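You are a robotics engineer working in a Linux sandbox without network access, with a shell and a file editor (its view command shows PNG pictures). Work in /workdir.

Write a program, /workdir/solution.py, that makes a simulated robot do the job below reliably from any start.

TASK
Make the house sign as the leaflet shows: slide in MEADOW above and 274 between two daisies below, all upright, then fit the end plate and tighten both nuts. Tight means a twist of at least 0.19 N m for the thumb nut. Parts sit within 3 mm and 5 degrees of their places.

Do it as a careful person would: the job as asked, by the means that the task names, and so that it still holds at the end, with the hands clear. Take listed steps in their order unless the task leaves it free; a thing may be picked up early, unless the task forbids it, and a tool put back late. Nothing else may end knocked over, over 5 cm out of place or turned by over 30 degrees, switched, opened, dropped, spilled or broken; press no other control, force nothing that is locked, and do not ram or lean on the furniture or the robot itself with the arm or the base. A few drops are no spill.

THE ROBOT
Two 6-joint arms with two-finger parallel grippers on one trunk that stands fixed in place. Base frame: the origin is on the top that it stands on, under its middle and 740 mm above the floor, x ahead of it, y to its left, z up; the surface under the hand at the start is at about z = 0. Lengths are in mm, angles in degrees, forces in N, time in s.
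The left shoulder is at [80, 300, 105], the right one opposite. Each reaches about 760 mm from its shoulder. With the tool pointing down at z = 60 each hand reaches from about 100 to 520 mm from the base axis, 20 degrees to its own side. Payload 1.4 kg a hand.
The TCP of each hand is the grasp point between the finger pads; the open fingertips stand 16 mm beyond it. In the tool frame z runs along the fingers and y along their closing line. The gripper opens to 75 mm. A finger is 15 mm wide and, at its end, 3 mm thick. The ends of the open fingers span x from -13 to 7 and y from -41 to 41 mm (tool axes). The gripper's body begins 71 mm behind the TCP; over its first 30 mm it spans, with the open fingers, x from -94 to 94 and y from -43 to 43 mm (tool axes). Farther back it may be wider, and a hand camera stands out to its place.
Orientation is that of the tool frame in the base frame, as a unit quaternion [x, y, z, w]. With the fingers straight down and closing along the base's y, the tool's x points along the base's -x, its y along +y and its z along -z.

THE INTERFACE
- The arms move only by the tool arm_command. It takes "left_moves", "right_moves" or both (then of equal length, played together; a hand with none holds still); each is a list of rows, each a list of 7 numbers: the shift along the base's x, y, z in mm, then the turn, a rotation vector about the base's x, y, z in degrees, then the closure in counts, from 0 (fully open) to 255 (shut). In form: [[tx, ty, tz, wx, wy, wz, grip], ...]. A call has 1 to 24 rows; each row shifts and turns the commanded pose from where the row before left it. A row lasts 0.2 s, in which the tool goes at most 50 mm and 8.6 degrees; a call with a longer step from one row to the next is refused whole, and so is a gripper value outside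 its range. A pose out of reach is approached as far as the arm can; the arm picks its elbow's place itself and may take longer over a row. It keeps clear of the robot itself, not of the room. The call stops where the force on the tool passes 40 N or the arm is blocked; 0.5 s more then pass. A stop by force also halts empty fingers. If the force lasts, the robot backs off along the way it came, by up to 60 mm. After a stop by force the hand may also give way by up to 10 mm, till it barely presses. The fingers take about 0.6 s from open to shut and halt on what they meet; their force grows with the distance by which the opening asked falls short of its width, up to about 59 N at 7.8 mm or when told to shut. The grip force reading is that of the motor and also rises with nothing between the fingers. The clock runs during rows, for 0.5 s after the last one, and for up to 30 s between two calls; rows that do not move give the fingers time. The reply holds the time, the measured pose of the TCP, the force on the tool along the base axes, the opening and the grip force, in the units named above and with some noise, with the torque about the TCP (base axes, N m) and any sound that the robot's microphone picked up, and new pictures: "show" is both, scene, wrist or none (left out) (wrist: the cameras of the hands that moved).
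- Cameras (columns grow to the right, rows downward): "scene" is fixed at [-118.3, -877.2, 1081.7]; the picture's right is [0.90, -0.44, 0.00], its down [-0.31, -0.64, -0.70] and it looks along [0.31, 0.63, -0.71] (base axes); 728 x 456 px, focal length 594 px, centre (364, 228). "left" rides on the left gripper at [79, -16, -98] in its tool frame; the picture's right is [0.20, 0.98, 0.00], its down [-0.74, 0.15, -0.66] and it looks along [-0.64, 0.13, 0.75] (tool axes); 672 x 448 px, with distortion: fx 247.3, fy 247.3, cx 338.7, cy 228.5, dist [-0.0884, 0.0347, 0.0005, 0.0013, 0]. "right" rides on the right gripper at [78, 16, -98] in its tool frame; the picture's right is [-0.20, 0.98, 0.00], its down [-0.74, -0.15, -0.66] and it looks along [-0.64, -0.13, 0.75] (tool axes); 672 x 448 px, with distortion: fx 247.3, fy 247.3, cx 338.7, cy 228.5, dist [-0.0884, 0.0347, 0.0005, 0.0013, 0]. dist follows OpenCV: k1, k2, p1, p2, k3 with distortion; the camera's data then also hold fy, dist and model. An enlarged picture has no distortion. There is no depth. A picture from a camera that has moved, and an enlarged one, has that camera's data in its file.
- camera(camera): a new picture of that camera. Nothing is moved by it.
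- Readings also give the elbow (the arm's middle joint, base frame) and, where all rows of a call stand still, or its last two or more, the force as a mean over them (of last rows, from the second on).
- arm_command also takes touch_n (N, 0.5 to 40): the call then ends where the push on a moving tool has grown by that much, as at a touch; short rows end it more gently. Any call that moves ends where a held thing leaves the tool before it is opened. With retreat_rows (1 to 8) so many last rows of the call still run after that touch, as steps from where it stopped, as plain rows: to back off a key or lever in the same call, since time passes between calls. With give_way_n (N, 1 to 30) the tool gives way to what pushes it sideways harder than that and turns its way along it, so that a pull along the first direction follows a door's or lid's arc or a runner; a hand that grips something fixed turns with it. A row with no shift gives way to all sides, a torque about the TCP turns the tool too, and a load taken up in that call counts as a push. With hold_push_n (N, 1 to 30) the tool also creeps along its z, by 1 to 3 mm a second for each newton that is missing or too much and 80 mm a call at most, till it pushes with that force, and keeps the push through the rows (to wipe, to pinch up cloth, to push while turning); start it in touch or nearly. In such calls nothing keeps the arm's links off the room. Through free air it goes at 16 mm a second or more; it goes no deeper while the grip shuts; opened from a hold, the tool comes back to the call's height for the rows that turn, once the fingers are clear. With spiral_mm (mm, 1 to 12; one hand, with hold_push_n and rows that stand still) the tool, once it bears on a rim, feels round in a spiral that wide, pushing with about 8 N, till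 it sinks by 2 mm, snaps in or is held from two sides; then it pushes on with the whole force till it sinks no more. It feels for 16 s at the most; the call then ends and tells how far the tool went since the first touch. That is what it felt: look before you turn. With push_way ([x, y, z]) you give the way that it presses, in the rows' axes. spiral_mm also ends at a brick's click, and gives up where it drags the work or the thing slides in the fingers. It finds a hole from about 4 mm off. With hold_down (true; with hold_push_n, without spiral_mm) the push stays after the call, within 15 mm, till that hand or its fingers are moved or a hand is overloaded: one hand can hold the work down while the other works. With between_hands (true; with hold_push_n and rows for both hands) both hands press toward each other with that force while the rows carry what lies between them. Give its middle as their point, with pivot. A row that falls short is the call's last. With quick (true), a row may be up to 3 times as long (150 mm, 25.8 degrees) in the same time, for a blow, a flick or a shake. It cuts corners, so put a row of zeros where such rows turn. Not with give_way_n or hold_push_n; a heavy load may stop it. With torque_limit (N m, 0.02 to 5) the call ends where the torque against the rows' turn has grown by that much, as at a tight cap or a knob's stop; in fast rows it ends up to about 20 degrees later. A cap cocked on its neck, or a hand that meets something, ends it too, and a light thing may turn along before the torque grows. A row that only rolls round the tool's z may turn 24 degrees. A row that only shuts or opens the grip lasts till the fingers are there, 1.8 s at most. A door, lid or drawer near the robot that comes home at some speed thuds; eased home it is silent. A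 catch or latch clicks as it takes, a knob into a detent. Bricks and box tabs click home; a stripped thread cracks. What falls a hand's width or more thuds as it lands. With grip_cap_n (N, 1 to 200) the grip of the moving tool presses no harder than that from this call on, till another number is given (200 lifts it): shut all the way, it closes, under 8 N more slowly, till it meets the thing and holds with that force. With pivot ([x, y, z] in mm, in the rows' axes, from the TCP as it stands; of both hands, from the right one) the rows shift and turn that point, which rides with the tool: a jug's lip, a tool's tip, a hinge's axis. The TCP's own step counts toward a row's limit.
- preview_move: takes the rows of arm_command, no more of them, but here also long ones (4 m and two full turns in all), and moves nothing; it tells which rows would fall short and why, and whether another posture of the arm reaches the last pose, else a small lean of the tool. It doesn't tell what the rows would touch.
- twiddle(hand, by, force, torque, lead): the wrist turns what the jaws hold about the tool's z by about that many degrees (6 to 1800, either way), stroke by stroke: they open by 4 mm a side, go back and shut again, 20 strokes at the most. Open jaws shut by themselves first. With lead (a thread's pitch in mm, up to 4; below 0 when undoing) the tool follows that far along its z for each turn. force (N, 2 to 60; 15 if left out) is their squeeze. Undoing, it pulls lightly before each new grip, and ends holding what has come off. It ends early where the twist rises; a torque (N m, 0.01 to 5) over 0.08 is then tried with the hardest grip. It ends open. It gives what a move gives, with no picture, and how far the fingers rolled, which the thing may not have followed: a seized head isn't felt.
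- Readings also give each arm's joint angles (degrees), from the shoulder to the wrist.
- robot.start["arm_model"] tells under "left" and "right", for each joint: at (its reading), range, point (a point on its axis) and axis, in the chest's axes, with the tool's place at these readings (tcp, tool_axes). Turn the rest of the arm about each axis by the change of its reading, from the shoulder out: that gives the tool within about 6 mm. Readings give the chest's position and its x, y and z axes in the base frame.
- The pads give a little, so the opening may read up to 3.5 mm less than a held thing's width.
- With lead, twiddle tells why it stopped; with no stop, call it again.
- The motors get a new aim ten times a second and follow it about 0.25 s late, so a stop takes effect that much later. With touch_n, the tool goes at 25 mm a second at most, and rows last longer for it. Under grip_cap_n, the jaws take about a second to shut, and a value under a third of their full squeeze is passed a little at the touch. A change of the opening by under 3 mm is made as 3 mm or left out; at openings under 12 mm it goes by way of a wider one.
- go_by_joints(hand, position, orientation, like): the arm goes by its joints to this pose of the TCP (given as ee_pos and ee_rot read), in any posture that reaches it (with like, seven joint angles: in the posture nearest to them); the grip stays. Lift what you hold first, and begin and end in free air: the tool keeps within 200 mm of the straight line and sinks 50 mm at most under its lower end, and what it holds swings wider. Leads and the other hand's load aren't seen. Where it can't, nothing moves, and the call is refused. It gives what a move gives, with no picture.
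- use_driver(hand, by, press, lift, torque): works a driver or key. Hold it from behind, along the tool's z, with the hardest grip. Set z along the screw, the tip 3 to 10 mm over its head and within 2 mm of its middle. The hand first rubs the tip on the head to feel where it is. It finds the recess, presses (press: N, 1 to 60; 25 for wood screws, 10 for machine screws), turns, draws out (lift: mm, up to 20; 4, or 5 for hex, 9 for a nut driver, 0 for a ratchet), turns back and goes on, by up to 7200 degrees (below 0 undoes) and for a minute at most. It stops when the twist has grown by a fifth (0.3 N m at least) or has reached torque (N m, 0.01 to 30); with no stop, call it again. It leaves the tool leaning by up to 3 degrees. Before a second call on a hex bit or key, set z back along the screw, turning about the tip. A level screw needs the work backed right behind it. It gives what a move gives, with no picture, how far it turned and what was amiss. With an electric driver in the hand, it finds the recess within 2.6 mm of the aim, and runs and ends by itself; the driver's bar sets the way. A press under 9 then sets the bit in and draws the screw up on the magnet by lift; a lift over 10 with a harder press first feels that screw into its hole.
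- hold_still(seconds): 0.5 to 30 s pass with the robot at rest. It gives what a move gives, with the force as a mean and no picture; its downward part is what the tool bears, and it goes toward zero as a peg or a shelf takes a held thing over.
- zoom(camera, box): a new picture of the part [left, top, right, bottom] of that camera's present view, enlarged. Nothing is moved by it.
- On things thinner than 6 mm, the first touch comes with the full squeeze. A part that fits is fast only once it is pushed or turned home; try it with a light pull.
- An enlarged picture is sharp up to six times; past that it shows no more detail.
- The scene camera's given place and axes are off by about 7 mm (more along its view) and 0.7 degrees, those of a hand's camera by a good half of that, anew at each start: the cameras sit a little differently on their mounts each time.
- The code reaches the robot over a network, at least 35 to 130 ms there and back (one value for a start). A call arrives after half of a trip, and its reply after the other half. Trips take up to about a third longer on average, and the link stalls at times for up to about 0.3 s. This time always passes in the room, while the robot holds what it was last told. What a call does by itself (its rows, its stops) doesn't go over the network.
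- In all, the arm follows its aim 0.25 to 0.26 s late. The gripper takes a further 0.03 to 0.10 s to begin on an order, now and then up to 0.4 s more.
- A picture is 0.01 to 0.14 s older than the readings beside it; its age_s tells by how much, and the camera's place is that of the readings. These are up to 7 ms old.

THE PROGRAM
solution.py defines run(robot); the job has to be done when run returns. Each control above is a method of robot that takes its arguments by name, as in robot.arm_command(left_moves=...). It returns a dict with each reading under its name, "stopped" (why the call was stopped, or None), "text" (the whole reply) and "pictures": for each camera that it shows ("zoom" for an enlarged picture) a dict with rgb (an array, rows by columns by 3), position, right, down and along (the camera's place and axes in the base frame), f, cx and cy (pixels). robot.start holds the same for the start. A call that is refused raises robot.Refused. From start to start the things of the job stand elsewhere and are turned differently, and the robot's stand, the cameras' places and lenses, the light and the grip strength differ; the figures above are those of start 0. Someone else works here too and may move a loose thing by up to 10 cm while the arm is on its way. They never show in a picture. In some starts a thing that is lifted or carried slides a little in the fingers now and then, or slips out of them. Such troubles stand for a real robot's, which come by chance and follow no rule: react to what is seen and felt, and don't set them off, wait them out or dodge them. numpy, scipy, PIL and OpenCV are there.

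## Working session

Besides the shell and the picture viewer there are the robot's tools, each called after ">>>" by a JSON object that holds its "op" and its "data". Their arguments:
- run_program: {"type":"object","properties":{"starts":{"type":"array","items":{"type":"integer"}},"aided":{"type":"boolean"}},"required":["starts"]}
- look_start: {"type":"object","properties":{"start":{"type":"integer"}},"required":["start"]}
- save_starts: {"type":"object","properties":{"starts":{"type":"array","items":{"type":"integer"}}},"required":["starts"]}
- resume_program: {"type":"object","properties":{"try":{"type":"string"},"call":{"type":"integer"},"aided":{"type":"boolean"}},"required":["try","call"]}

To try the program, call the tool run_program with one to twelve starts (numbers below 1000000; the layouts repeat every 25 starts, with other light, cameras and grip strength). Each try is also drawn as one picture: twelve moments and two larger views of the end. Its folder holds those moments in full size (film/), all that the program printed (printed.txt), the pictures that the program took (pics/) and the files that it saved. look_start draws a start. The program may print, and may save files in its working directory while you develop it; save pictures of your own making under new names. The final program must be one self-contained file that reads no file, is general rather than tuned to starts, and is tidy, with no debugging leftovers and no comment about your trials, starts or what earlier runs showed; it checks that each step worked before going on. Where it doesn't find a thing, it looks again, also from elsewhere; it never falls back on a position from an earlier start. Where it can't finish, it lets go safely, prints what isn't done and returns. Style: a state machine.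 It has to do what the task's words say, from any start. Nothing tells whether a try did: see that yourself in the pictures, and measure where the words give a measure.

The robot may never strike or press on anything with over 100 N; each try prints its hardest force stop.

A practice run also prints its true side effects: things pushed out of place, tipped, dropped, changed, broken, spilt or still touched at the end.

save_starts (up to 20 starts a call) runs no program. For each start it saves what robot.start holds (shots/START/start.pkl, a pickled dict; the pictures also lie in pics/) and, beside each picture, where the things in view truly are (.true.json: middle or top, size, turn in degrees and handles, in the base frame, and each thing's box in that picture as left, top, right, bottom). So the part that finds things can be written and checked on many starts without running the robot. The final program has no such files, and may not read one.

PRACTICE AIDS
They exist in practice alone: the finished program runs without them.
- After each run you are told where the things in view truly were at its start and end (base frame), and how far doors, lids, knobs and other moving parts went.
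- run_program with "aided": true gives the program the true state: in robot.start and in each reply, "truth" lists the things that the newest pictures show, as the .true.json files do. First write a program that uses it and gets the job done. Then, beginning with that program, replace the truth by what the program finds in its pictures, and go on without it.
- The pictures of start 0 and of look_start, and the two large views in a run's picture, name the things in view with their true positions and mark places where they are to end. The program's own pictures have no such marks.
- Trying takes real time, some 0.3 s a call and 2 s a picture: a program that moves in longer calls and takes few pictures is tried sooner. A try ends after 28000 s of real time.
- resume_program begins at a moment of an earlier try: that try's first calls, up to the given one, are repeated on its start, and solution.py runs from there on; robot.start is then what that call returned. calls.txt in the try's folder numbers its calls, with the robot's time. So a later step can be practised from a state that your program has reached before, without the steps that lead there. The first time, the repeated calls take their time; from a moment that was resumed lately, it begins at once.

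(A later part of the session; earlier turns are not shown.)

```bash
cd /workdir; cat src/e_find.py src/f_world.py
```

```text
# ---------------------------------------------------------------- finding things in a picture

# How far a pose may differ from the expected one, along and about the thing's own axes.
ROUGH, LEVEL, NEAR, ASKEW = (10, 10, 25, 3, 3, 8), (10, 10, 8, 1.5, 1.5, 5), (8, 8, 4, 1, 1, 8), (8, 8, 10, 15, 15, 8)
STEADY, IN_CHANNEL = (5, 5, 2, 0.4, 0.4, 2), (8, 1.5, 0.5, 0.5, 0.5, 3)
ON_STUD, ON_STUDS, LYING_FLAT = (1, 1, 5, 1, 1, 1), (1, 1, 5, 3, 8, 1), (0.5, 0.5, 2, 0.5, 2, 0.3)

BLUE, YELLOW, RED = (-0.9, -1.05), (-0.45, 1.2), (-0.65, 1.0)
FINGER_OUTLINES = {
    -1: ([(6.6, 3.4, 12.4), (6.6, 4.5, 6.1), (6.6, 5.9, -1.5), (6.6, 7.2, -10.1), (6.6, 11.4, -21.1), (6.6, 17, -34.3)],
         [(5, 0.7, 16.1), (0.2, 1, 17.7), (-8.2, 1.8, 22.2), (-12.7, 1.8, 18.4), (-19, 2, 13), (-28, 2.4, 5.3)],
         [(6.4, 2.9, 14.4), (6.4, 2, 14.8)]),
    1: ([(6.6, 1.7, 13.2), (6.6, 2.7, 7.8), (6.6, 3.9, 1.2), (6.6, 5, -6.6), (6.6, 7.8, -16.1), (6.6, 13, -27.9)],
        [(5, -1, 14.6), (0.2, -0.8, 15.4), (-8.2, 1.1, 18.8), (-12.7, 1.4, 14.6), (-19, 1.6, 8.8), (-28, 2.5, 0.6)],
        [(6.5, -0.1, 14.4), (6.4, 1.2, 14.8)])}


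def painted_face(label):
    """Brightness and warmth of a tile's face, at 2 cells a mm about its middle (rows along x)."""
    face = np.zeros((161, 161, 2), np.float32)
    face[:, round(80 + 2 * BAND_Y):], face[:, :round(80 + 2 * WAVE_Y)] = YELLOW, BLUE
    for width, *points in GLYPHS.get(label, ()):
        cells = np.round(80 + 2 * np.reshape(points, (-1, 2))[:, ::-1]).astype(np.int32)
        cv2.polylines(face, [cells], False, RED if label == "daisy" else BLUE, round(2 * width - 1))
    if label == "daisy":
        cv2.circle(face, (83, 80), 8, YELLOW, -1)
    return cv2.GaussianBlur(face, (0, 0), 2)


def unit(patches):
    """Patches (..., samples, channels) as zero-mean unit vectors, for correlation."""
    centred = (patches - patches.mean(-2, keepdims=True)).reshape(patches.shape[:-2] + (-1,))
    return centred / (length(centred)[..., None] + 1e-6)


FACE_POINTS = grid(np.arange(-15, 15.1, 1.5), np.arange(-25.5, 25.6, 1.5), [TILE_THICK])
ON_GLYPH = np.abs(FACE_POINTS[:, 1] - 1.5) < 17
FACES = np.array([painted_face(label)[tuple((80 + 2 * FACE_POINTS[:, :2]).astype(int).T)] for label in GLYPHS])


class Plan:
    """Colours on a level grid (rows along x), and where they are seen."""

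    def __init__(self, colour, seen, xs, ys):
        self.colour, self.seen, self.xs, self.ys = colour, seen, xs, ys
        self.cell = xs[1] - xs[0]
        self.layers = np.dstack([colour[..., 0] * seen, colour[..., 1] * seen, seen]).astype(np.float32)

    def without(self, mask):
        return Plan(self.colour, self.seen & ~mask, self.xs, self.ys)

    def mean(self, pattern, reach, yaw):
        """Mean brightness and warmth, and the share that is seen, under a pattern of a thing's own x and y."""
        steps = self.cell * np.arange(-(reach // self.cell) - 1, reach // self.cell + 2)
        x, y = np.meshgrid(steps, steps, indexing="ij")
        cosine, sine = np.cos(np.radians(yaw)), np.sin(np.radians(yaw))
        kernel = pattern(cosine * x + sine * y, cosine * y - sine * x).astype(np.float32)
        bright, warm, count = cv2.split(cv2.filter2D(self.layers, -1, kernel, borderType=cv2.BORDER_CONSTANT))
        return bright / np.maximum(count, 0.5), warm / np.maximum(count, 0.5), count / kernel.sum()

    def peaks(self, scores, yaws, least, spacing, most):
        """Poses of the highest local maxima of scores (yaw, x, y)."""
        scores = np.array(scores, np.float32)
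        best, size = scores.max(0), int(spacing / self.cell) * 2 + 1
        found = np.argwhere((best == cv2.dilate(best, np.ones((size, size)))) & (best > least))
        found = sorted(found, key=lambda cell: -best[tuple(cell)])[:most]
        return [flat(self.xs[i], self.ys[j], yaws[scores[:, i, j].argmax()]) for i, j in found]

    def spot(self, label):
        """Likely places of a kind of thing."""
        return self.spot_tiles() if label in WIDTHS else self.spot_nuts() if label == "nut" else self.spot_slabs(label)

    def spot_tiles(self):
        """Tiles have a yellow band, a white middle and a blue wave."""
        scores = {}
        for yaw in range(0, 180, 15):
            top, middle, bottom = (self.mean(lambda x, y: (np.abs(x) < 16.5) & (np.abs(y - at) < half), 32, yaw)
                                   for at, half in ((24, 3.3), (0, 20), (-24, 3.3)))
            for heading, band, wave in ((yaw, top, bottom), (yaw + 180, bottom, top)):
                least = np.minimum.reduce([band[1] - middle[1] + 0.2, middle[1] - wave[1], 1.5 * (middle[0] - wave[0])])
                scores[heading] = (least + 0.15 * (band[1] - wave[1])) * (np.minimum(top[2], bottom[2]) > 0.5)
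        return self.peaks(list(scores.values()), list(scores), 0.22, 12, 24)

    def spot_nuts(self):
        """Nuts are discs that are warmer in colour than all around them."""
        _, warm, share = self.mean(lambda x, y: np.hypot(x, y) < 10.5, 11, 0)
        around = [self.mean(lambda x, y: np.hypot(x - 22, y) < 5.5, 27, yaw)[1] for yaw in range(0, 360, 60)]
        return self.peaks([(warm - np.sort(around, 0)[-2]) * (share > 0.7)], [0], 0.12, 14, 14)

    def spot_slabs(self, label):
        """The frame and the plate are rectangles that are colder in colour than their surroundings."""
        (a, b), yaws, scores = SHAPES[label].half, np.arange(0, 180, 5), []
        for yaw in yaws:
            def warmth(pattern):
                return self.mean(pattern, np.hypot(a, b) + 15, yaw)[1:]
            inside, share = warmth(lambda x, y: (np.abs(x) < a) & (np.abs(y) < b))
            sides = [warmth(lambda x, y: (np.abs(k * x - a - 8) < 6) & (np.abs(y) < b))[0] for k in (1, -1)]
            sides += [warmth(lambda x, y: (np.abs(k * y - b - 8) < 6) & (np.abs(x) < a))[0] for k in (1, -1)]
            scores.append((np.sort(sides, 0)[:3].mean(0) - inside) * (share > 0.6))
        places = self.peaks(scores, yaws, 0.1, 30, 6)
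        return places if label == "plate" else places + [place @ turn(2, 180) for place in places]


def window(view, middle, reach, cell, height):
    """The plan at a height around a place, cut down to what the view shows of it; None if nothing.

    Its warmth counts from that of the wood."""
    xs, ys = (middle[k] + np.arange(-reach, reach + 0.1, cell) for k in range(2))
    colour, seen = view.plan(inv(view.camera) @ shift(z=height), xs, ys)
    seen &= np.hypot(xs[:, None] - view.camera[0, 3], ys - view.camera[1, 3]) < 2.4 * view.camera[2, 3]
    if seen.sum() * cell ** 2 < 1000:
        return None
    colour[..., 1] -= np.percentile(colour[seen, 1], 75)
    rows, columns = (slice(k.min(), k.max() + 2) for k in np.nonzero(seen))
    return Plan(colour[rows, columns], seen[rows, columns], xs[rows], ys[columns])


def match_face(view, places, labels):
    """Correlation of the picture with tile faces at several places: of the whole, and of the glyph."""
    uv = view.pixels(apply(places, FACE_POINTS))
    patches = view.sample(view.blurred(0.7 * view.scale(places[0])), uv)[..., :2]
    seen = view.shows(uv).mean(0) > 0.7
    if seen.mean() < 0.5:
        return np.zeros((2, len(places), len(labels)))
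    faces = FACES[[list(GLYPHS).index(label) for label in labels]]
    return np.array([unit(patches[:, part]) @ unit(faces[:, part]).T for part in (seen, seen & ON_GLYPH)])


def edge_stages(view, shape, place, *reaches):
    """Fitting stages that search so many mm, but two pixels at least."""
    return [(shape.edges, max(2.0, round(reach * view.scale(place))), None) for reach in reaches]


def fit_tile(view, expected, spread):
    """The tile near a place in the camera's frame, with the label that its face shows."""
    labels, place, ray = list(GLYPHS), expected, expected[:3, 3] + TILE_THICK * expected[:3, 2]
    for step, least in ((1.5, 0.4), (1, 0.5), (0.4, 0.55)):
        nudges = step * grid((-3, 0, 3), (-3, 0, 3), (-7, 0, 7), (-0.045, 0, 0.045))
        places = shift(*(nudges[:, 3:] * ray).T) @ place @ flat(*nudges[:, :3].T)
        whole = match_face(view, places, labels)[0]
        at, which = np.unravel_index(whole.argmax(), whole.shape)
        place = places[at]
        if whole.max() < least:
            return None
    fit = view.fit(expected, edge_stages(view, SHAPES[labels[which]], place, 2, 1.5, 1, 1), spread, place)
    whole, glyph = match_face(view, fit.in_camera[None], labels)[:, 0]
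    second, first = np.argsort(glyph)[-2:]
    sure = whole[first] > 0.7 and glyph[first] > max(0.6, glyph[second] + 0.1) and fit.share > 0.7
    return fit.named(labels[first], sure and WIDTHS[labels[first]] == WIDTHS[labels[which]])


def fit_nut(view, place, spread):
    """A nut: first its rim against all that is less warm, then all its edges."""
    def rim(eye):
        edges = SHAPES["nut"].edges(eye)
        far_side = ((eye - edges[:, :3]) * edges[:, 6:]).sum(1) < 0
        return edges[(length(edges[:, :2]) > 6) & (far_side | (edges[:, 2] == NUT_BOSS))]
    stages = [(rim, max(2.0, round(reach * view.scale(place))), -WARMTH) for reach in (6, 3, 2)]
    return view.fit(place, stages + edge_stages(view, SHAPES["nut"], place, 1.2, 0.8), (*spread[:5], 0.01))


def fit_loose_nut(view, place, spread):
    fit = fit_nut(view, place, spread)
    rings = np.array([circle(0, 0, NUT_HEIGHT, radius, 12)[:, :3] for radius in (1.2, 7.5)])
    hole, top = np.median(view.sample(view.colour, view.pixels(apply(fit.in_camera, rings)))[..., 0], 1)
    return fit.named("nut", fit.share > 0.7 and fit.count > 50 and top - hole > 0.12)


def fit_stud(view, place):
    """The stud whose axis is near the z axis of a place; only its place in plan is free."""
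    edges = SHAPES["stud"].edges
    stages = [(edges, max(2.0, round(reach * view.scale(place))), -WARMTH) for reach in (2.5, 1.5)]
    fit = view.fit(place, stages + [(edges, 2.0, None)], (2, 2, 0.01, 0.01, 0.01, 0.01))
    return fit.named("stud", fit.share > 0.7)


def fit_slab(view, label, place, spread, thorough=False):
    """The frame or the plate: first its outline against the wood, then all its edges, if need be from other starts."""
    shape, scale = SHAPES[label], view.scale(place)
    reaches = [round(reach * scale) for reach in 1.5 * spread[0] / np.array([1, 2, 4]) if reach > max(2, 2.5 / scale)]
    stages = edge_stages(view, shape, place, 2, 1.5, 1, 0.7)
    fit = view.fit(place, [(shape.outline, reach, WARMTH) for reach in reaches] + stages, spread)
    for reach in (10, 8)[:1 + thorough]:
        if fit.merit < 0.94 and (fit.share > 0.45 or thorough):
            for start in itertools.chain([place], view.likely_places(shape, fit.in_camera if fit.share > 0.5 else place, reach)):
                fit = max(fit, view.fit(place, stages, spread, start), key=lambda fit: fit.merit)
                if fit.merit > 0.94:
                    break
    return fit.named(label, fit.share > 0.7 and fit.count > 110)


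def fit_thing(view, label, T, spread):
    """The fit of a thing that is expected near the pose T; None if the view does not bear it out."""
    place = inv(view.camera) @ T
    if label in WIDTHS:
        return fit_tile(view, place, spread)
    return fit_loose_nut(view, place, spread) if label == "nut" else fit_slab(view, label, place, spread)


def fit_outline(view, label, place, spread):
    """The fit of a thing whose identity is known."""
    if label == "nut":
        return fit_nut(view, place, spread)
    return view.fit(place, edge_stages(view, SHAPES[label], place, 4, 2, 1, 0.7), spread)


def fit_known(view, label, T, spread):
    """The fit of a thing that should be at the pose T; its edges will do where glare hides the rest."""
    fit = fit_thing(view, label, T, spread)
    if fit:
        return fit if fit.label == label else None
    fit = fit_outline(view, label, inv(view.camera) @ T, spread)
    return fit.named(label, fit.share > 0.8 and fit.count > 40)


def fit_in_channel(view, label, T):
    """A tile under the lips, at the pose T or left behind on its way there; its face shows where."""
    places = inv(view.camera) @ T @ shift(np.arange(-12, 61, 1.5))
    likeness = match_face(view, places, [label])[0, :, 0]
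    if likeness.max() < 0.75:
        return fit_known(view, label, T, IN_CHANNEL)
    place = places[likeness.argmax()]
    fit = view.fit(place, edge_stages(view, SHAPES[label], place, 2, 1.5, 1, 1), IN_CHANNEL)
    return fit.named(label, fit.count > 20 and apart(fit.in_camera, place) < 3)


def fit_held(view, label, hold, mount):
    """A thing between the fingers, which may have slid and pitched along their faces; None if it is not seen."""
    def slid(nudges):
        x, z, pitch = nudges.T
        return inv(mount) @ shift(x, 0, z + TIP - 4) @ turn(1, pitch) @ shift(z=4 - TIP) @ inv(hold)
    closing = np.abs(hold[:3, 1]) > 0.7
    spread = (3, 3, 3, 3, 3) if label == "nut" else np.r_[np.where(closing, 0.8, 5), np.where(closing, 6, 0.8)]
    if label in WIDTHS:
        nudge = np.zeros(3)
        for step in (1, 0.33):
            nudges = nudge + step * grid(range(-12, 13, 3), range(-3, 10, 3), range(-24, 25, 8))
            likeness = match_face(view, slid(nudges), [label])[0, :, 0] - 0.003 * length(nudges / (1, 1, 2))
            nudge = nudges[likeness.argmax()]
        if likeness.max() > 0.6:
            stages = edge_stages(view, SHAPES[label], slid(nudge), 1.5, 1, 0.7)
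            fits = [view.fit(slid(nudge), stages, spread, slid(start)) for start in (nudge, nudge + 1.5 * X, nudge - 1.5 * X, 0 * X)]
            fit = max(fits, key=lambda fit: fit.share - 0.01 * length((fit.in_camera - slid(0 * X))[:3, 3]))
            return fit.named(label, fit.share > 0.6)
    best = Fit(None, None)
    for nudge in sorted(grid((0, -2, 2, -4, 4, -7, 7, -11, 11), (0, 6), (0, -12, 12, -24, 24)), key=length):
        best = max(best, fit_outline(view, label, slid(nudge), spread), key=lambda fit: fit.share * fit.count)
        if best.share > 0.9:
            break
    return best.named(label, best.share > 0.65)


def find(view, label, middle, reach, spread, base=0.0):
    """Fits of the things of a kind that lie at the height `base` around a place."""
    top, cell = (9, 2.0) if label == "nut" else (8, 3.0)
    plan = window(view, middle, reach, cell, base + top)
    fits = [fit_thing(view, label, shift(z=base) @ place, spread) for place in (plan.spot(label) if plan else [])]
    kept = []
    for fit in sorted(filter(None, fits), key=lambda fit: -fit.count):
        if all(length(fit.in_camera[:3, 3] - other.in_camera[:3, 3]) > 20 for other in kept):
            kept.append(fit)
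    return kept


def find_mount(view, side):
    """Pose of a hand camera in its tool frame, from the outline of the open fingers; None if unclear."""
    edges = []
    for finger, lines in FINGER_OUTLINES.items():
        for line, outward, step in zip(lines, (finger * Y, -finger * Y, Z), (1.2, 1.2, 0.23)):
            points = (np.array(line) + OPEN / 2 * Y) * (1, finger, 1)
< truncated lines 273-347 >

    def facing(self, T):
        """Of the poses that look alike, the one nearest to T."""
        period = SYMMETRY.get(self.label, 360)
        return self.pose @ turn(2, period * np.round((yaw_of(T) - yaw_of(self.pose)) / period))

    def matches(self, T, within):
        return apart(self.pose, T) < within and abs(wrap(yaw_of(T) - yaw_of(self.facing(T)))) < 3 + within / 4

    def add(self, fit):
        wobble = felt_at(fit.pose, motions(fit.eye.camera())) * fit.eye.UNSTEADY
        floor = np.array([0.3, 0.3, 0.3 + 0.004 * length(fit.in_camera[:3, 3]), 0.3, 0.3, 0.1])
        spread = inv(fit.information + 1e-4 * np.eye(6)) + wobble @ wobble.T + np.diag(floor ** 2)
        self.sightings = self.sightings[:20] + self.sightings[20:][-50:] + [(fit, inv(spread))]


class Perch(Mark):
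    """A thing that lies on top of something or leans on it; it is of no use for the calibration."""

    def __init__(self, label, T):
        super().__init__(label, T)
        self.pose = T

    def add(self, fit):
        self.pose = fit.pose


def calibrate(owners, marks, rounds):
    """Adjust the errors of the arms and of the scene camera, and the marks, until all sightings agree."""
    edges = np.cumsum([0] + [len(owner.error) for owner in owners])
    parts, n = {owner: slice(a, b) for owner, a, b in zip(owners, edges, edges[1:])}, edges[-1]
    stiffness = np.concatenate([owner.ERROR_SPREAD for owner in owners]) ** -2.0
    for _ in range(rounds):
        A, followers = np.diag(stiffness), []
        b = stiffness * np.concatenate([owner.ERROR_MEAN - owner.error for owner in owners])
        for mark in marks:
            N, g = np.diag(np.r_[np.zeros(n), [1e-6] * 3]), np.zeros(n + 3)
            for fit, weight in mark.sightings:
                eye, seen = fit.eye, fit.pose
                T = mark.facing(seen)
                residual, J = untwist(inv(T) @ seen), np.zeros((6, n + 3))
                J[:, parts[eye.owner]] = felt_at(T, eye.motions)
                J[:2, n:n + 2], J[5, n + 2] = -T[:2, :2].T, -1
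                weighted = J.T @ weight / (1 + residual @ weight @ residual / 12)
                N, g = N + weighted @ J, g - weighted @ residual
            K = np.linalg.solve(N[n:, n:], np.c_[N[n:, :n], g[n:]])
            A, b = A + N[:n, :n] - N[:n, n:] @ K[:, :n], b + g[:n] - N[:n, n:] @ K[:, n]
            followers.append(K)
        step = np.linalg.solve(A, b)
        for owner in owners:
            owner.error = owner.error + step[parts[owner]]
        for mark, K in zip(marks, followers):
            dx, dy, dyaw = K[:, n] - K[:, :n] @ step
            mark.pose = shift(dx, dy) @ mark.pose @ turn(2, dyaw)


def disc(radius):
    size = 2 * round(radius / CELL) + 1
    return cv2.getStructuringElement(cv2.MORPH_ELLIPSE, (size, size))


def distance_to(mask):
    return CELL * cv2.distanceTransform(np.uint8(~mask), cv2.DIST_L2, cv2.DIST_MASK_PRECISE)


def cells(points):
    """Map indices of points."""
    return tuple(np.clip(np.round((points[..., k] - axis[0]) / CELL), 0, len(axis) - 1).astype(int)
                 for k, axis in enumerate((MAP_X, MAP_Y)))


def footprint(T, half):
    local = (np.dstack(np.meshgrid(MAP_X, MAP_Y, indexing="ij")) - T[:2, 3]) @ levelled(T)[:2, :2]
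    return (np.abs(local) < half).all(-1)


def mosaic(views, bare):
    """The table from above with colours counted from those of the `bare` cells, and where it is wood."""
    looks, wood = np.zeros((2, *bare.shape), np.float32)
    total = np.zeros((*bare.shape, 3), np.float32)
    for view in views:
        colour, seen = view.plan(inv(view.camera), MAP_X, MAP_Y)
        slant = np.hypot(MAP_X[:, None] - view.camera[0, 3], MAP_Y - view.camera[1, 3]) / view.camera[2, 3]
        seen &= slant < 2.4
        if (seen & bare).sum() > 150:
            colour[..., 2] += colour[..., 1] / 2
            colour -= np.median(colour[seen & bare], 0)
            weight = seen * (1 + slant ** 2) ** -1.5
            looks += weight
            total += weight[..., None] * np.clip(colour, -0.6, 0.6)
            wood += weight * ((np.abs(colour[..., 2] - 0.05) < 0.125) & (np.abs(colour[..., 0] + 0.12) < 0.58))
    plan = Plan(total / np.maximum(looks, 1e-6)[..., None], looks > 0, MAP_X, MAP_Y)
    return plan, cv2.medianBlur(np.uint8(wood > 0.35 * looks), 3) > 0


def morph(mask, operation, radius):
    return cv2.morphologyEx(np.uint8(mask), operation, disc(radius)) > 0


def larger(mask, area):
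    """The connected parts of a mask that cover more than an area."""
    _, parts, sizes, _ = cv2.connectedComponentsWithStats(np.uint8(mask))
    return mask & (sizes[parts, cv2.CC_STAT_AREA] * CELL ** 2 > area)


class Room:
    """Where the table is bare, and how high all that is not part of the job may stand.

    `heights` rise wherever no table is seen; `boards` holds the light things that lean away from the parts."""

    def __init__(self, plan, wood, world):
        arms, marks, things = world.arms, world.marks, world.covered(14)
        chest = np.mean([arm.base for arm in arms], 0)
        feet = np.any([footprint(shift(*place), half) for place, half in
                       [(chest, (70, 60))] + [(arm.footing()[:3, 3] + arm.base, (50, 110)) for arm in arms]], 0)
        stand = footprint(shift(chest[0] - 30, chest[1]), (110, 330)) | feet
        parts = cv2.connectedComponents(np.uint8(morph(wood | things, cv2.MORPH_OPEN, 12)))[1]
        table = np.isin(parts, parts[things]) & (parts > 0)
        tall = morph(larger(~table & ~stand, 12000), cv2.MORPH_CLOSE, 30) & ~things & ~stand
        depth = distance_to(~tall) - distance_to(tall)
        self.heights = np.maximum(np.minimum(3 * (depth + 30), 12 * (depth + 6)), 10 * (~table & ~stand))
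        among = np.zeros(wood.shape, np.uint8)
        places = np.c_[cells(np.array([mark.pose[:2, 3] for mark in marks]))[::-1]]
        cv2.fillConvexPoly(among, cv2.convexHull(places.astype(np.int32)), 1)
        self.table, self.afar = table, distance_to(among > 0)
        self.bare = table & ~feet & (self.heights < 1) & (self.afar < 45)
        light = plan.seen & (cv2.GaussianBlur(plan.colour[..., 0], (0, 0), 3) > -0.45)
        self.boards = self.slopes(tall, morph(larger(morph(tall & light, cv2.MORPH_OPEN, 30), 30000), cv2.MORPH_CLOSE, 80))

    def slopes(self, tall, light):
        """Heights that rise away from the parts over all that is broad and light and has table in front of it."""
        mask = tall & light
        edges = np.dstack(np.gradient(cv2.GaussianBlur(np.float32(mask), (0, 0), 4)))
        away = max(turn(2, np.arange(0, 360, 5))[:, :2, 0],
                   key=lambda way: (np.maximum(edges @ way, 0) ** 8 * np.exp(-self.afar / 80)).sum())
        steps = np.arange(1, 30)[:, None] * away
        fronted = np.any([ndimage.shift(self.table, 3 * step, order=0) for step in steps], 0)
        mask = tall & morph(morph(mask & fronted, cv2.MORPH_OPEN, 40), cv2.MORPH_DILATE, 20)
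        behind, heights = mask, 15.0 * mask
        for step in steps:
            behind = behind & ndimage.shift(mask, step, order=0, mode="nearest")
            heights += 2.1 * CELL * behind
        return cv2.dilate(heights, disc(10))

    def intrusion(self, points):
        """Mean depth of points (..., n, 3) under the heights."""
        return np.clip(self.heights[cells(points)] - np.maximum(points[..., 2], 0), 0, 200).mean(-1)

    def collision(self, points):
        """Greatest depth of points (..., n, 3) in the boards."""
        return np.maximum(self.boards[cells(points)] - np.maximum(points[..., 2], 0), 0).max(-1)


class World:
    """The arms, the cameras, and the marks of all things that have been found."""

    def __init__(self, robot):
        self.robot, self.arms = robot, [Arm(robot, "left"), Arm(robot, "right")]
        self.scene = SceneEye(robot.start["pictures"]["scene"])
        self.marks, self.former, self.last_seen = [], [], {}
        self.frame_label, self.room, self.plain_wood = "frame", None, None
        self.lenses = {arm: View(robot.start["pictures"][arm.name], None) for arm in self.arms}

    def look(self, arm=None, box=None):
        """A new view of a hand camera or of the scene camera, whole or a box of it enlarged."""
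        name = arm.name if arm else "scene"
        reply = self.robot.camera(camera=name) if box is None else self.robot.zoom(camera=name, box=box)
        picture = reply["pictures"][name if box is None else "zoom"]
        if not arm:
            return View(picture, self.scene)
        view = View(picture, HandEye(arm))
        hide_hand(view, arm.mount, arm.gap)
        return view

    def look_around(self, arm, label, place):
        """Fits of the things of a kind around a place, on the table or on others, but not as pictures on a leaflet."""
        is_frame = label == self.frame_label
        for x, y, reach in [(0, 0, 140 + length(SHAPES[label].half)), *grid((-60, 60), (-60, 60), [90])]:
            middle = place + (x, y)
            view = self.close_up(arm, apply(shift(*middle), corners(box(-reach, reach, -reach, reach, 0, 20))))
            for base in (0,) if is_frame else (0, 18):
                fits = find(view, label, middle, reach, LEVEL if is_frame else ASKEW, base)
                note("around", view, fits, *[f"{fit.label} {fit.pose[:3, 3]}" for fit in fits])
                for fit in sorted(fits, key=lambda fit: -fit.share):
                    pictured = self.room.heights[cells(fit.pose[:3, 3])] > 70 and fit.share < 0.92
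                    if fit.label == label and not pictured and (label in WIDTHS or fit.share > 0.8):
                        yield fit

    def find_mount(self, arm, wide, close):
        """Find the camera's place on the hand from views of the open fingers, and mask them anew."""
        for view in wide + close:
            view.free[:] = 1
        nominal = nominal_mount(arm.side)
        mounts = [untwist(inv(nominal) @ T) for T in (find_mount(view, arm.side) for view in wide) if T is not None]
        if not mounts:
            raise Setback(f"the {arm.name} camera does not show its fingers")
        arm.mount, arm.error = nominal @ twist(np.median(mounts, 0)), arm.error.copy()
        for view in wide + close:
            hide_hand(view, arm.mount, OPEN)

    def close_up(self, arm, points):
        """An enlarged view that holds some points, as far as the camera sees them."""
        lens = self.lenses[arm]
        uv = np.clip(lens.pixels(apply(inv(arm.tool() @ arm.mount), points)), 0, lens.size)
        half = np.clip((np.ptp(uv, axis=0) / lens.size).max(), 0.2, 0.9) * lens.size / 2
        middle = np.clip((uv.min(0) + uv.max(0)) / 2, half, lens.size - half)
        return self.look(arm, np.round(np.r_[middle - half, middle + half]).astype(int).tolist())

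    @property
    def frame(self):
        return self.all(self.frame_label)[0]

    def all(self, label):
        return sorted((mark for mark in self.marks if mark.label == label), key=lambda mark: -len(mark.sightings))

    def record(self, fit, within):
        """Add a fit to the mark that it matches, or else to a new one."""
        mark = next((mark for mark in self.all(fit.label) if mark.matches(fit.pose, within)), None)
        if mark is None:
            mark = Mark(fit.label, fit.pose)
            self.marks.append(mark)
        mark.add(fit)
        return mark

    def record_close(self, fit):
        """Record a fit that was made from near enough to tell whether the thing lies flat on the table."""
        if fit.pose[2, 3] > 6 or tilt_of(fit.pose) > 7:
            self.marks.append(Perch(fit.label, fit.pose))
        else:
            self.record(fit, 20)

    def retire(self, mark):
        """The thing has left this place; its sightings still serve the calibration."""
        if mark in self.marks:
            self.marks.remove(mark)
            self.last_seen[mark.label] = mark.pose
            self.former += [mark] * (len(mark.sightings) > 1)

    def close_frame(self):
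        """From now on the frame is known with its end plate."""
        frame = self.frame
        self.frame_label = frame.label = "closed frame"

    def calibrate(self, rounds=2):
        calibrate([*self.arms, self.scene], [mark for mark in self.marks + self.former if mark.sightings], rounds)

    def take_in_tiles(self, views):
        """Find the tiles in views, calibrating as they come, and sort the fits anew at the end."""
        for view in views:
            for fit in find(view, "M", view.camera[:2, 3], 2.4 * view.camera[2, 3], ROUGH):
                self.record(fit, 50)
            self.calibrate()
        fits = [fit for mark in self.marks if mark.label in WIDTHS for fit, _ in mark.sightings]
        self.marks = [mark for mark in self.marks if mark.label not in WIDTHS]
        for fit in sorted(fits, key=lambda fit: length(fit.in_camera[:3, 3])):
            if all(mark.matches(fit.pose, 35) for mark in self.marks if apart(mark.pose, fit.pose) < 35):
                self.record(fit, 35)
        self.calibrate(4)

    def covered(self, margin):
        return np.any([footprint(mark.pose, SHAPES[mark.label].half + margin) for mark in self.marks], 0)

    def take_in_others(self, views, labels):
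        """Mark the places that views best bear out as a frame, a plate or a nut; their mosaic, and where it is wood."""
        plan, wood = mosaic(views, self.plain_wood)
        for label in labels:
            missing = (2 if label == "nut" else 1) - len(self.all(label))
            off_table = distance_to(morph(wood, cv2.MORPH_OPEN, 12)) > SHAPES[label].half.min() + 20
            places = plan.without(self.covered(3) | off_table).spot(label) if missing > 0 else []
            table = [[fit_thing(view, label, place, LEVEL) for place in places] for view in views]
            borne = [list(filter(None, fits)) for fits in zip(*table) if any(fit and fit.share > 0.82 for fit in fits)]
            for fits in sorted(borne, key=lambda fits: -sum(fit.share - 0.6 for fit in fits))[:missing]:
                mark = Mark(label, max(fits, key=lambda fit: fit.count).pose)
                self.marks.append(mark)
                for fit in fits:
                    if mark.matches(fit.pose, 20):
                        mark.add(fit)
            self.calibrate()
        return plan, wood

    def draw_map(self, views, labels):
        """From a mosaic of views, find the things that are no tiles, and the room."""
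        tiles = [mark for mark in self.marks if mark.label in WIDTHS]
        if not tiles:
            raise Setback("no tile has been found")
        near, on = (np.any([footprint(tile.pose, reach) for tile in tiles], 0) for reach in (70, 40))
        self.plain_wood = near & ~on
        self.room = Room(*self.take_in_others(views, labels), self)


def inside(mark, T, margin):
    """Whether a pose lies over a thing's footprint."""
    return (np.abs((inv(levelled(mark.pose)) @ T)[..., :2, 3]) < SHAPES[mark.label].half + margin).all(-1)
```

```bash
cd /workdir; cat src/c_shapes.py src/d_view.py
```

```text
# ---------------------------------------------------------------- shapes

# In the sign frame's own axes x runs toward its open end and y toward the upper row.
TILE_LENGTH, TILE_THICK, BEVEL, BAND_Y, WAVE_Y = 55.0, 8.0, 0.6, 21.2, -19.5
FLOOR, RAIL_TOP, LIP_TOP, STUD_TOP = 14.4, 17.7, 25.9, 38.0
CHANNEL_END, CHANNEL_Y = 105.2, 33.2
STUD_X, STUD_Y, STUD_RADIUS = 131.0, 67.4, 2.9
PLATE_THICK, NUT_RADIUS, NUT_BOSS, NUT_HEIGHT = 8.0, 12.25, 4.0, 13.0
LIPS, RAILS = ((-7.6, 7.6), (58.6, 74.1), (-74.1, -58.6)), ((-5, 5), (61.4, 74.1), (-74.1, -61.4))
NEAR_SIDE, ANY_SIDE, FAR_SIDE = 1, 0, -1


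def segment(a, b, outward, step=4.0):
    """Edge samples as rows of point, tangent and outward direction."""
    a, b = np.array(a, float), np.array(b, float)
    count = max(2, int(length(b - a) / step))
    points = a + (np.arange(count)[:, None] + 0.5) / count * (b - a)
    return np.c_[points, np.tile(np.r_[(b - a) / length(b - a), outward], (count, 1))]


def rectangle(x0, x1, y0, y1, z, step=4.0):
    """Edge samples that run counterclockwise."""
    sides = (((x1, y0 + 1), (x1, y1 - 1), X), ((x1 - 1, y1), (x0 + 1, y1), Y),
             ((x0, y1 - 1), (x0, y0 + 1), -X), ((x0 + 1, y0), (x1 - 1, y0), -Y))
    return np.vstack([segment((*a, z), (*b, z), outward, step) for a, b, outward in sides])


def circle(x, y, z, radius, count):
    spokes = turn(2, np.arange(count) * 360 / count)
    return np.c_[(x, y, z) + radius * spokes[:, :3, 0], spokes[:, :3, 1], spokes[:, :3, 0]]


def box(x0, x1, y0, y1, z0, z1):
    return [(x0, min(y0, y1), z0), (x1, max(y0, y1), z1)]


def corners(extent):
    return grid(*np.transpose(extent))


def hidden(eye, points, boxes):
    """Which points are hidden from the eye by one of the boxes."""
    ray = (eye - points)[:, None] + 1e-9
    a, b = (boxes[:, 0] + 0.15 - points[:, None]) / ray, (boxes[:, 1] - 0.15 - points[:, None]) / ray
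    enter, leave = np.minimum(a, b).max(2), np.maximum(a, b).min(2)
    return ((leave > np.maximum(enter, 0)) & (enter < 1)).any(1)


class Shape:
    """Solid boxes, and groups of edges: (samples, the side on which they show, radius of their rounding)."""

    def __init__(self, boxes, groups, vertices=None):
        self.boxes, self.groups = np.array(boxes, float), groups
        self.vertices = corners(self.boxes[0]) if vertices is None else vertices
        self.half = self.boxes[:, 1, :2].max(0)
        self.samples = np.vstack([group[0] for group in groups])
        self.sides, self.radii = np.repeat([group[1:] for group in groups], [len(group[0]) for group in groups], 0).T

    def edges(self, eye):
        """Edge samples that can be seen from a point of the shape's frame."""
        found, rounded = self.samples.copy(), self.radii > 0
        sight = (eye - found[:, :3]) / length(eye - found[:, :3])[:, None]
        shown = self.sides * (sight * found[:, 6:]).sum(1) >= 0.06 * np.abs(self.sides)
        grazed = np.cross(found[rounded, 3:6], sight[rounded])
        found[rounded, 6:] = grazed / length(grazed)[:, None]
        found[:, :3] += self.radii[:, None] * found[:, 6:]
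        found = found[shown]
        return found if len(self.boxes) == 1 else found[~hidden(eye, found[:, :3], self.boxes)]

    def hull(self, margin=0.0):
        """Corners of the main body, widened in plan."""
        return self.vertices * (*(1 + margin / self.half), 1)

    def outline(self, eye):
        """The visible edges that have the bare table beyond them."""
        found = self.edges(eye)
        beyond = found[:, :3] + found[:, 6:]
        ground = eye + (beyond - eye) * (eye[2] / (eye[2] - beyond[:, 2]))[:, None]
        return found[~hidden(eye, ground, self.boxes)]


def tile_shape(width):
    x, y = width / 2, TILE_LENGTH / 2
    face = rectangle(-x, x, -y, y, TILE_THICK - BEVEL, 1.5)
    band = segment((1 - x, BAND_Y, TILE_THICK), (x - 1, BAND_Y, TILE_THICK), Y, 2)
    return Shape([box(-x, x, -y, y, 0, TILE_THICK)], [(face, ANY_SIDE, 0), (band, ANY_SIDE, 0)])


def plate_shape():
    return Shape([box(-25, 25, -78, 78, 0, PLATE_THICK), box(-7, 7, -22, 22, 0, 20)],
                 [(rectangle(-25, 25, -78, 78, PLATE_THICK, 2.5), ANY_SIDE, 0),
                  (rectangle(-25, 25, -78, 78, 0, 2.5), NEAR_SIDE, 0),
                  *((circle(0, y, PLATE_THICK, 3.75, 12), ANY_SIDE, 0) for y in (-STUD_Y, STUD_Y))])


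def nut_shape():
    r = NUT_RADIUS
    return Shape([box(-r, r, -r, r, 0, NUT_HEIGHT)],
                 [(circle(0, 0, NUT_HEIGHT, r, 60), ANY_SIDE, 0), (circle(0, 0, NUT_BOSS, r, 40), NEAR_SIDE, 0),
                  (circle(0, 0, NUT_HEIGHT, 3.3, 20), ANY_SIDE, 0)],
                 np.vstack([circle(0, 0, z, radius, 12)[:, :3] for z, radius in ((0, 8), (NUT_BOSS, r), (NUT_HEIGHT, r))]))


def stud_shape(x, y, foot):
    """A stud from the height `foot` up to its chamfer."""
    low, high = (x, y, foot + 2), (x, y, STUD_TOP - 2)
    flanks = np.vstack([segment(low, high, X, 0.8), segment(high, low, X, 0.8)])
    return Shape([box(x - 1.7, x + 1.7, y - 1.7, y + 1.7, 0, STUD_TOP - 1.5)],
                 [(flanks, ANY_SIDE, STUD_RADIUS), (circle(x, y, STUD_TOP - 1.2, STUD_RADIUS, 24), FAR_SIDE, 0)])


def frame_shape(closed):
    """The slab with its fixed plate, lips and studs, and with either the low rails or the end plate."""
    boxes = [box(-158.5, 158.5, -78.5, 78.5, 1.5, FLOOR - 1.2), box(-156, -106, -78, 78, 0, LIP_TOP),
             box(-138, -124, -22, 22, 0, 38)]
    groups = [(rectangle(-156, 156, -76, 76, FLOOR - 4), FAR_SIDE, 4), (rectangle(-156, 156, -76, 76, 4, 5), NEAR_SIDE, 4),
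              (rectangle(-156, -106, -78, 78, LIP_TOP), ANY_SIDE, 0)]
    for side, lip, rail in zip((0, 1, -1), LIPS, RAILS):
        top = rectangle(-106, CHANNEL_END, *lip, LIP_TOP, 3)
        outermost, end = top[:, 7] * side > 0, top[:, 6] > 0
        boxes += [box(-106, CHANNEL_END, *lip, 0, LIP_TOP), box(CHANNEL_END, 156, *rail, 0, RAIL_TOP - 1)]
        groups += [(top[~outermost & ~(end & closed)], ANY_SIDE, 0), (top[outermost], FAR_SIDE, 0)]
        if not closed:
            groups += [(rectangle(CHANNEL_END, 156.1, *rail, z, 2.5), shown, 0)
                       for z, shown in ((FLOOR, NEAR_SIDE), (RAIL_TOP - 0.9, FAR_SIDE))]
        if side:
            stud = stud_shape(STUD_X, side * STUD_Y, RAIL_TOP + closed * PLATE_THICK + 2)
            boxes += [*stud.boxes, box(-138, -124, side * 60, side * 75, 0, 31)]
            groups += stud.groups
    if closed:
        plate, place = plate_shape(), np.r_[STUD_X, 0, RAIL_TOP, [0] * 6]
        boxes += list(plate.boxes + place[:3])
        groups += [(plate.groups[0][0] + place, FAR_SIDE, 0)]
    return Shape(boxes, groups)


def finger_hull(side, gap):
    """Corners of one finger in the tool frame."""
    sections = ((TIP, -3, 6.5, 3), (0, -13, 7, 5.5), (-20, -28, 7, 12), (-40, -42, 8, 20), (-60, -60, 10, 27))
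    return np.array([(x, side * (gap / 2 + y), z) for z, back, front, thick in sections
                     for x in (back, front) for y in (0, thick)], float)


# Painted strokes on each tile: a width, then the points of a line.
GLYPHS = {
    "M": ((1.5, -11, 15.5, -10, -13.5), (3.5, -8, 15, -1.5, -9.5), (1.5, -1.5, -9.5, 7, 16), (4.5, 8.5, 14, 8.5, -12)),
    "E": ((5.5, -6, 14, -6, -11), (2, -11, 14.5, 8, 14.5, 8.5, 10), (2.5, -5, 1.5, 5, 1.5), (2, -11, -12, 9, -12, 10, -7)),
    "A": ((2, -9, -11, -11.5, -13, -1, 16), (5.5, 0.5, 13.5, 8.5, -11.5), (2, -6, -2, 5, -3)),
    "D": ((5.5, -7, 13, -7, -10.5), (2, -11, 14.5, 1, 14.5), (4, 3, 14, 8, 10, 9.5, 0.5, 8, -7, 4, -11), (1.5, -11, -12, 1, -12)),
    "O": ((5, -7.5, 11, -9.5, 7, -9.5, -4, -7.5, -8), (5, 6.5, 12, 9.5, 6, 9.5, -2, 7.5, -8),
          (2, -7, 13, -1, 14.5, 3, 14.5, 7, 13), (2, -7, -10, -1, -12.7, 1, -12.7, 7, -10)),
    "W": ((4.5, -10.5, 15, -5, -9.5), (1.8, -5.5, -12, 1.5, 12), (3.5, 1.5, 11, 5.5, -9), (1.8, 5.5, -12.5, 12, 16)),
    "2": ((2, -6.5, 10, -5, 14.5, 2, 14.5), (4.5, 2, 14, 5.3, 10, 4, 3.5, -6.5, -11), (4.5, -6, -11, 6.5, -11)),
    "7": ((4.5, -6, 13, 6, 14), (3.2, 6.5, 12, -3, -12)),
    "4": ((5.5, 4, 13, 4, -11), (2, 4, 16, -8.5, -5), (4, -8, -5.5, 7, -5.5)),
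    "5": ((4, -5, 13.5, 6, 13.5), (2, -6, 14.5, -6, 3), (4.3, -2, 3.3, 3, 2.5, 5.5, -2, 5.5, -7, 3.5, -10.5), (2, 3, -12, -7, -11.5)),
    "daisy": ((25, 0, 1.7, 0, 1.7),),
}
WIDTHS = {label: 35.0 if label in "MEADOW" else 42.0 for label in GLYPHS}
SHAPES = {"frame": frame_shape(False), "closed frame": frame_shape(True), "plate": plate_shape(), "nut": nut_shape(),
          "stud": stud_shape(0, 0, RAIL_TOP + PLATE_THICK + 1),
          **{label: tile_shape(width) for label, width in WIDTHS.items()}}


# ---------------------------------------------------------------- pictures

WARMTH = np.array([0, 1, 0], np.float32)
BRIGHTNESS = np.array([1, 0, 0], np.float32)


class View:
    """One picture with its camera; `free` marks the pixels that are not masked."""

    def __init__(self, picture, eye):
        self.rgb, self.eye = np.asarray(picture["rgb"]), eye
        self.focal = np.array([picture["f"], picture.get("fy", picture["f"])])
        self.centre = np.array([picture["cx"], picture["cy"]]) - 0.5
        self.distortion = np.array(picture.get("dist", [0] * 5), float)
        self.size = np.array(self.rgb.shape[1::-1])
        self.free = np.ones(self.rgb.shape[:2], np.uint8)

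    @property
    @functools.lru_cache(maxsize=3)
    def plain(self):
        return np.float32(self.rgb) / np.float32(1.7 * self.rgb.mean())

    @property
    @functools.lru_cache(maxsize=3)
    def colour(self):
        """Log brightness, warmth (red over blue) and greenness."""
        return cv2.transform(np.log(np.float32(self.rgb) + 12), np.array([[2, 2, 2], [6, 0, -6], [-3, 6, -3]]) / 6)

    @functools.lru_cache(maxsize=8)
    def smoothed(self, level):
        return cv2.GaussianBlur(self.colour, (0, 0), np.exp(level / 2.5))

    @property
    def camera(self):
        return self.eye.camera()

    def scale(self, place):
        """Pixels a mm at a place in the camera's frame."""
        return self.focal[0] / length(place[:3, 3])

    def blurred(self, pixels):
        return self.smoothed(round(2.5 * np.log(max(pixels, 0.4))))

    def pixels(self, points):
        """Pixels of points given in the camera's frame."""
        depth = np.maximum(points[..., 2], 1e-3)
        x, y = points[..., 0] / depth, points[..., 1] / depth
        r = np.minimum(x * x + y * y, 4)
        k1, k2, p1, p2, k3 = self.distortion
        gain = 1 + r * (k1 + r * (k2 + r * k3))
        return np.stack([x * gain + 2 * p1 * x * y + p2 * (r + 2 * x * x),
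                         y * gain + p1 * (r + 2 * y * y) + 2 * p2 * x * y], -1) * self.focal + self.centre

    @staticmethod
    def sample(image, uv, method=cv2.INTER_LINEAR, border=cv2.BORDER_REPLICATE):
        places = np.clip(uv, -10, 4000).astype(np.float32).reshape(uv.shape[0], -1, 2)
        return cv2.remap(image, places, None, method, borderMode=border).reshape(uv.shape[:-1] + image.shape[2:])

    def shows(self, uv):
        return self.sample(self.free, uv, cv2.INTER_NEAREST, cv2.BORDER_CONSTANT) > 0

    def hide(self, points):
        """Mask the hull of points given in the camera's frame."""
        points = points[points[:, 2] > 5]
        if len(points) > 2:
            hull = cv2.convexHull(np.clip(self.pixels(points), -9000, 9000).astype(np.int32))
            cv2.fillConvexPoly(self.free, hull, 0)

    def without(self, hulls):
        """The same view with some hulls masked, which are given in the base frame."""
        view = copy.copy(self)
        view.free = self.free.copy()
        for points in hulls:
            view.hide(apply(inv(self.camera), points))
        return view

    def plan(self, in_camera, xs, ys):
        """Colours on a grid in the plane z = 0 of a frame (rows along x), and where they are seen."""
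        points = in_camera[:3, 3] + xs[:, None, None] * in_camera[:3, 0] + ys[None, :, None] * in_camera[:3, 1]
        uv = self.pixels(points)
        coarse = self.focal[0] * (xs[1] - xs[0]) / max(np.median(length(points)), 50)
        return self.sample(self.blurred(0.4 * coarse), uv), self.shows(uv) & (points[..., 2] > 10)

    def edge_normals(self, in_camera, edges):
        points = apply(in_camera, edges[:, :3])
        uv = self.pixels(points)
        along, outward = (self.pixels(points + 0.2 * edges[:, k:k + 3] @ in_camera[:3, :3].T) - uv for k in (3, 6))
        normals = along[:, ::-1] * (-1, 1) / (length(along)[:, None] + 1e-9)
        return uv, normals * np.where((outward * normals).sum(1) < 0, -1, 1)[:, None]

    def nearest_edges(self, uv, normals, reach, rising):
        """Offset and strength of the likeliest edge along each normal.

        `rising` names the colour that grows outward; with None any contrast counts."""
        steps = np.arange(-reach - 1.5, reach + 1.6, 0.5)
        across = np.array([-1.5, 0, 1.5])[:, None] * (normals[:, ::-1] * (-1, 1))[:, None, None]
        places = (uv[:, None] + steps[:, None] * normals[:, None])[:, :, None] + across
        profile = self.sample(self.plain if rising is None else self.colour, places).mean(2)
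        slope = profile[:, 3:] - profile[:, :-3]
        slope = length(slope) if rising is None else slope @ rising
        seen = self.shows(places[:, :, 1])
        seen, steps = seen[:, 5:] & seen[:, :-5], steps[2:-3] + 0.25
        before, here, after = slope[:, :-2], slope[:, 1:-1], slope[:, 2:]
        merit = np.sqrt(np.maximum(here, 0)) * np.exp(-(steps / reach) ** 2) * ((here >= after) & (here > before) & seen)
        at = np.arange(len(uv)), merit.argmax(1)
        vertex = 0.25 * (after[at] - before[at]) / np.maximum(2 * here[at] - before[at] - after[at], 1e-6)
        found = merit[at] > 0
        return np.where(found, steps[at[1]] + vertex, 0), np.where(found, here[at], 0)

    def likely_places(self, shape, place, reach):
        """Shifts of a place at which a shape's edges have the most contrast across them, best first."""
        edges = shape.edges(inv(place)[:3, 3])
        edges = edges[self.shows(self.pixels(apply(place, edges[:, :3]))[None])[0]] if len(edges) else edges
        if len(edges) < 15:
            return
        edges, step = edges[::len(edges) // 150 + 1], max(1.5 / self.scale(place), 1.2)
        nudges = grid(*[np.arange(-reach, reach, step)] * 2, range(-6, 7, 2))
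        across = self.edge_normals(place, edges)[1] * max(1, 0.6 * step * self.scale(place))
        uv, image = self.pixels(apply(place, edges[:, :3] + nudges[:, None])), cv2.GaussianBlur(self.plain, (0, 0), 1)
        contrast = length(self.sample(image, uv + across) - self.sample(image, uv - across))
        merit = (np.minimum(contrast, 0.08) * self.shows(uv)).mean(1)
        for _ in range(4):
            best = nudges[merit.argmax()]
            merit[length(nudges - best) < 3] = 0
            yield place @ shift(*best)

    def fit(self, expected, stages, spread, start=None):
        """Pose of a shape in the camera's frame, from its edges.

        Each stage is (edges seen from a point, reach in pixels, rising colour); `spread` tells how far
        the pose may differ from the expected one along and about each of its own axes."""
        T, prior = expected if start is None else start, np.diag(1 / np.square(spread, dtype=float))
        for edges_from, reach, rising in stages:
            edges = edges_from(inv(T)[:3, 3])
            uv, normals = self.edge_normals(T, edges) if len(edges) else (np.zeros((1, 2)) - 9, None)
            seen = self.shows(uv[:, None])[:, 0]
            if seen.sum() < 15:
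                return Fit(self.eye, T)
            edges, uv, normals = edges[seen], uv[seen], normals[seen]
            offsets, strength = self.nearest_edges(uv, normals, reach, rising)
            goals = uv + offsets[:, None] * normals
            for scale in np.maximum(reach / np.array([1, 2, 4, 4]), 0.5):
                points = apply(T, edges[:, :3])
                uv = self.pixels(points)
                errors = ((goals - uv) * normals).sum(1)
                slopes = np.stack([((self.pixels(points + 0.1 * T[:3, k]) - uv) * normals).sum(1) * 10
                                   for k in range(3)], 1)
                J = np.c_[slopes, np.radians(np.cross(edges[:, :3], slopes))]
                weights = np.clip((strength - 0.02) / 0.08, 0, 1) / (2 * scale * (1 + (errors / scale) ** 2)) ** 2
                information = J.T @ (J * weights[:, None])
                pull = J.T @ (weights * errors) - prior @ untwist(inv(expected) @ T)
                T = T @ twist(np.linalg.solve(information + prior, pull))
        good = (np.abs(errors) < 1 + 0.2 * self.focal[0] / T[2, 3]) & (strength > 0.04)
        Fit.latest = edges, errors, good  # dev
        offset = untwist(inv(expected) @ T)
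        return Fit(self.eye, T, information, good.mean(), good.sum(), offset @ prior @ offset)


class Fit:
    """A measured pose in a camera's frame, with the share and number of edge samples that bear it out.

    Its merit is that share, less some for the surprise of finding the thing there."""

    def __init__(self, eye, in_camera, information=None, share=0.0, count=0, surprise=0.0):
        self.eye, self.in_camera, self.information, self.label = eye, in_camera, information, None
        self.share, self.count, self.merit = share, count, share - 0.01 * surprise
        self.detail = Fit.latest if count else None  # dev

    @property
    def pose(self):
        return self.eye.camera() @ self.in_camera

    def named(self, label, sound):
        self.label = label
        return self if sound else None
```

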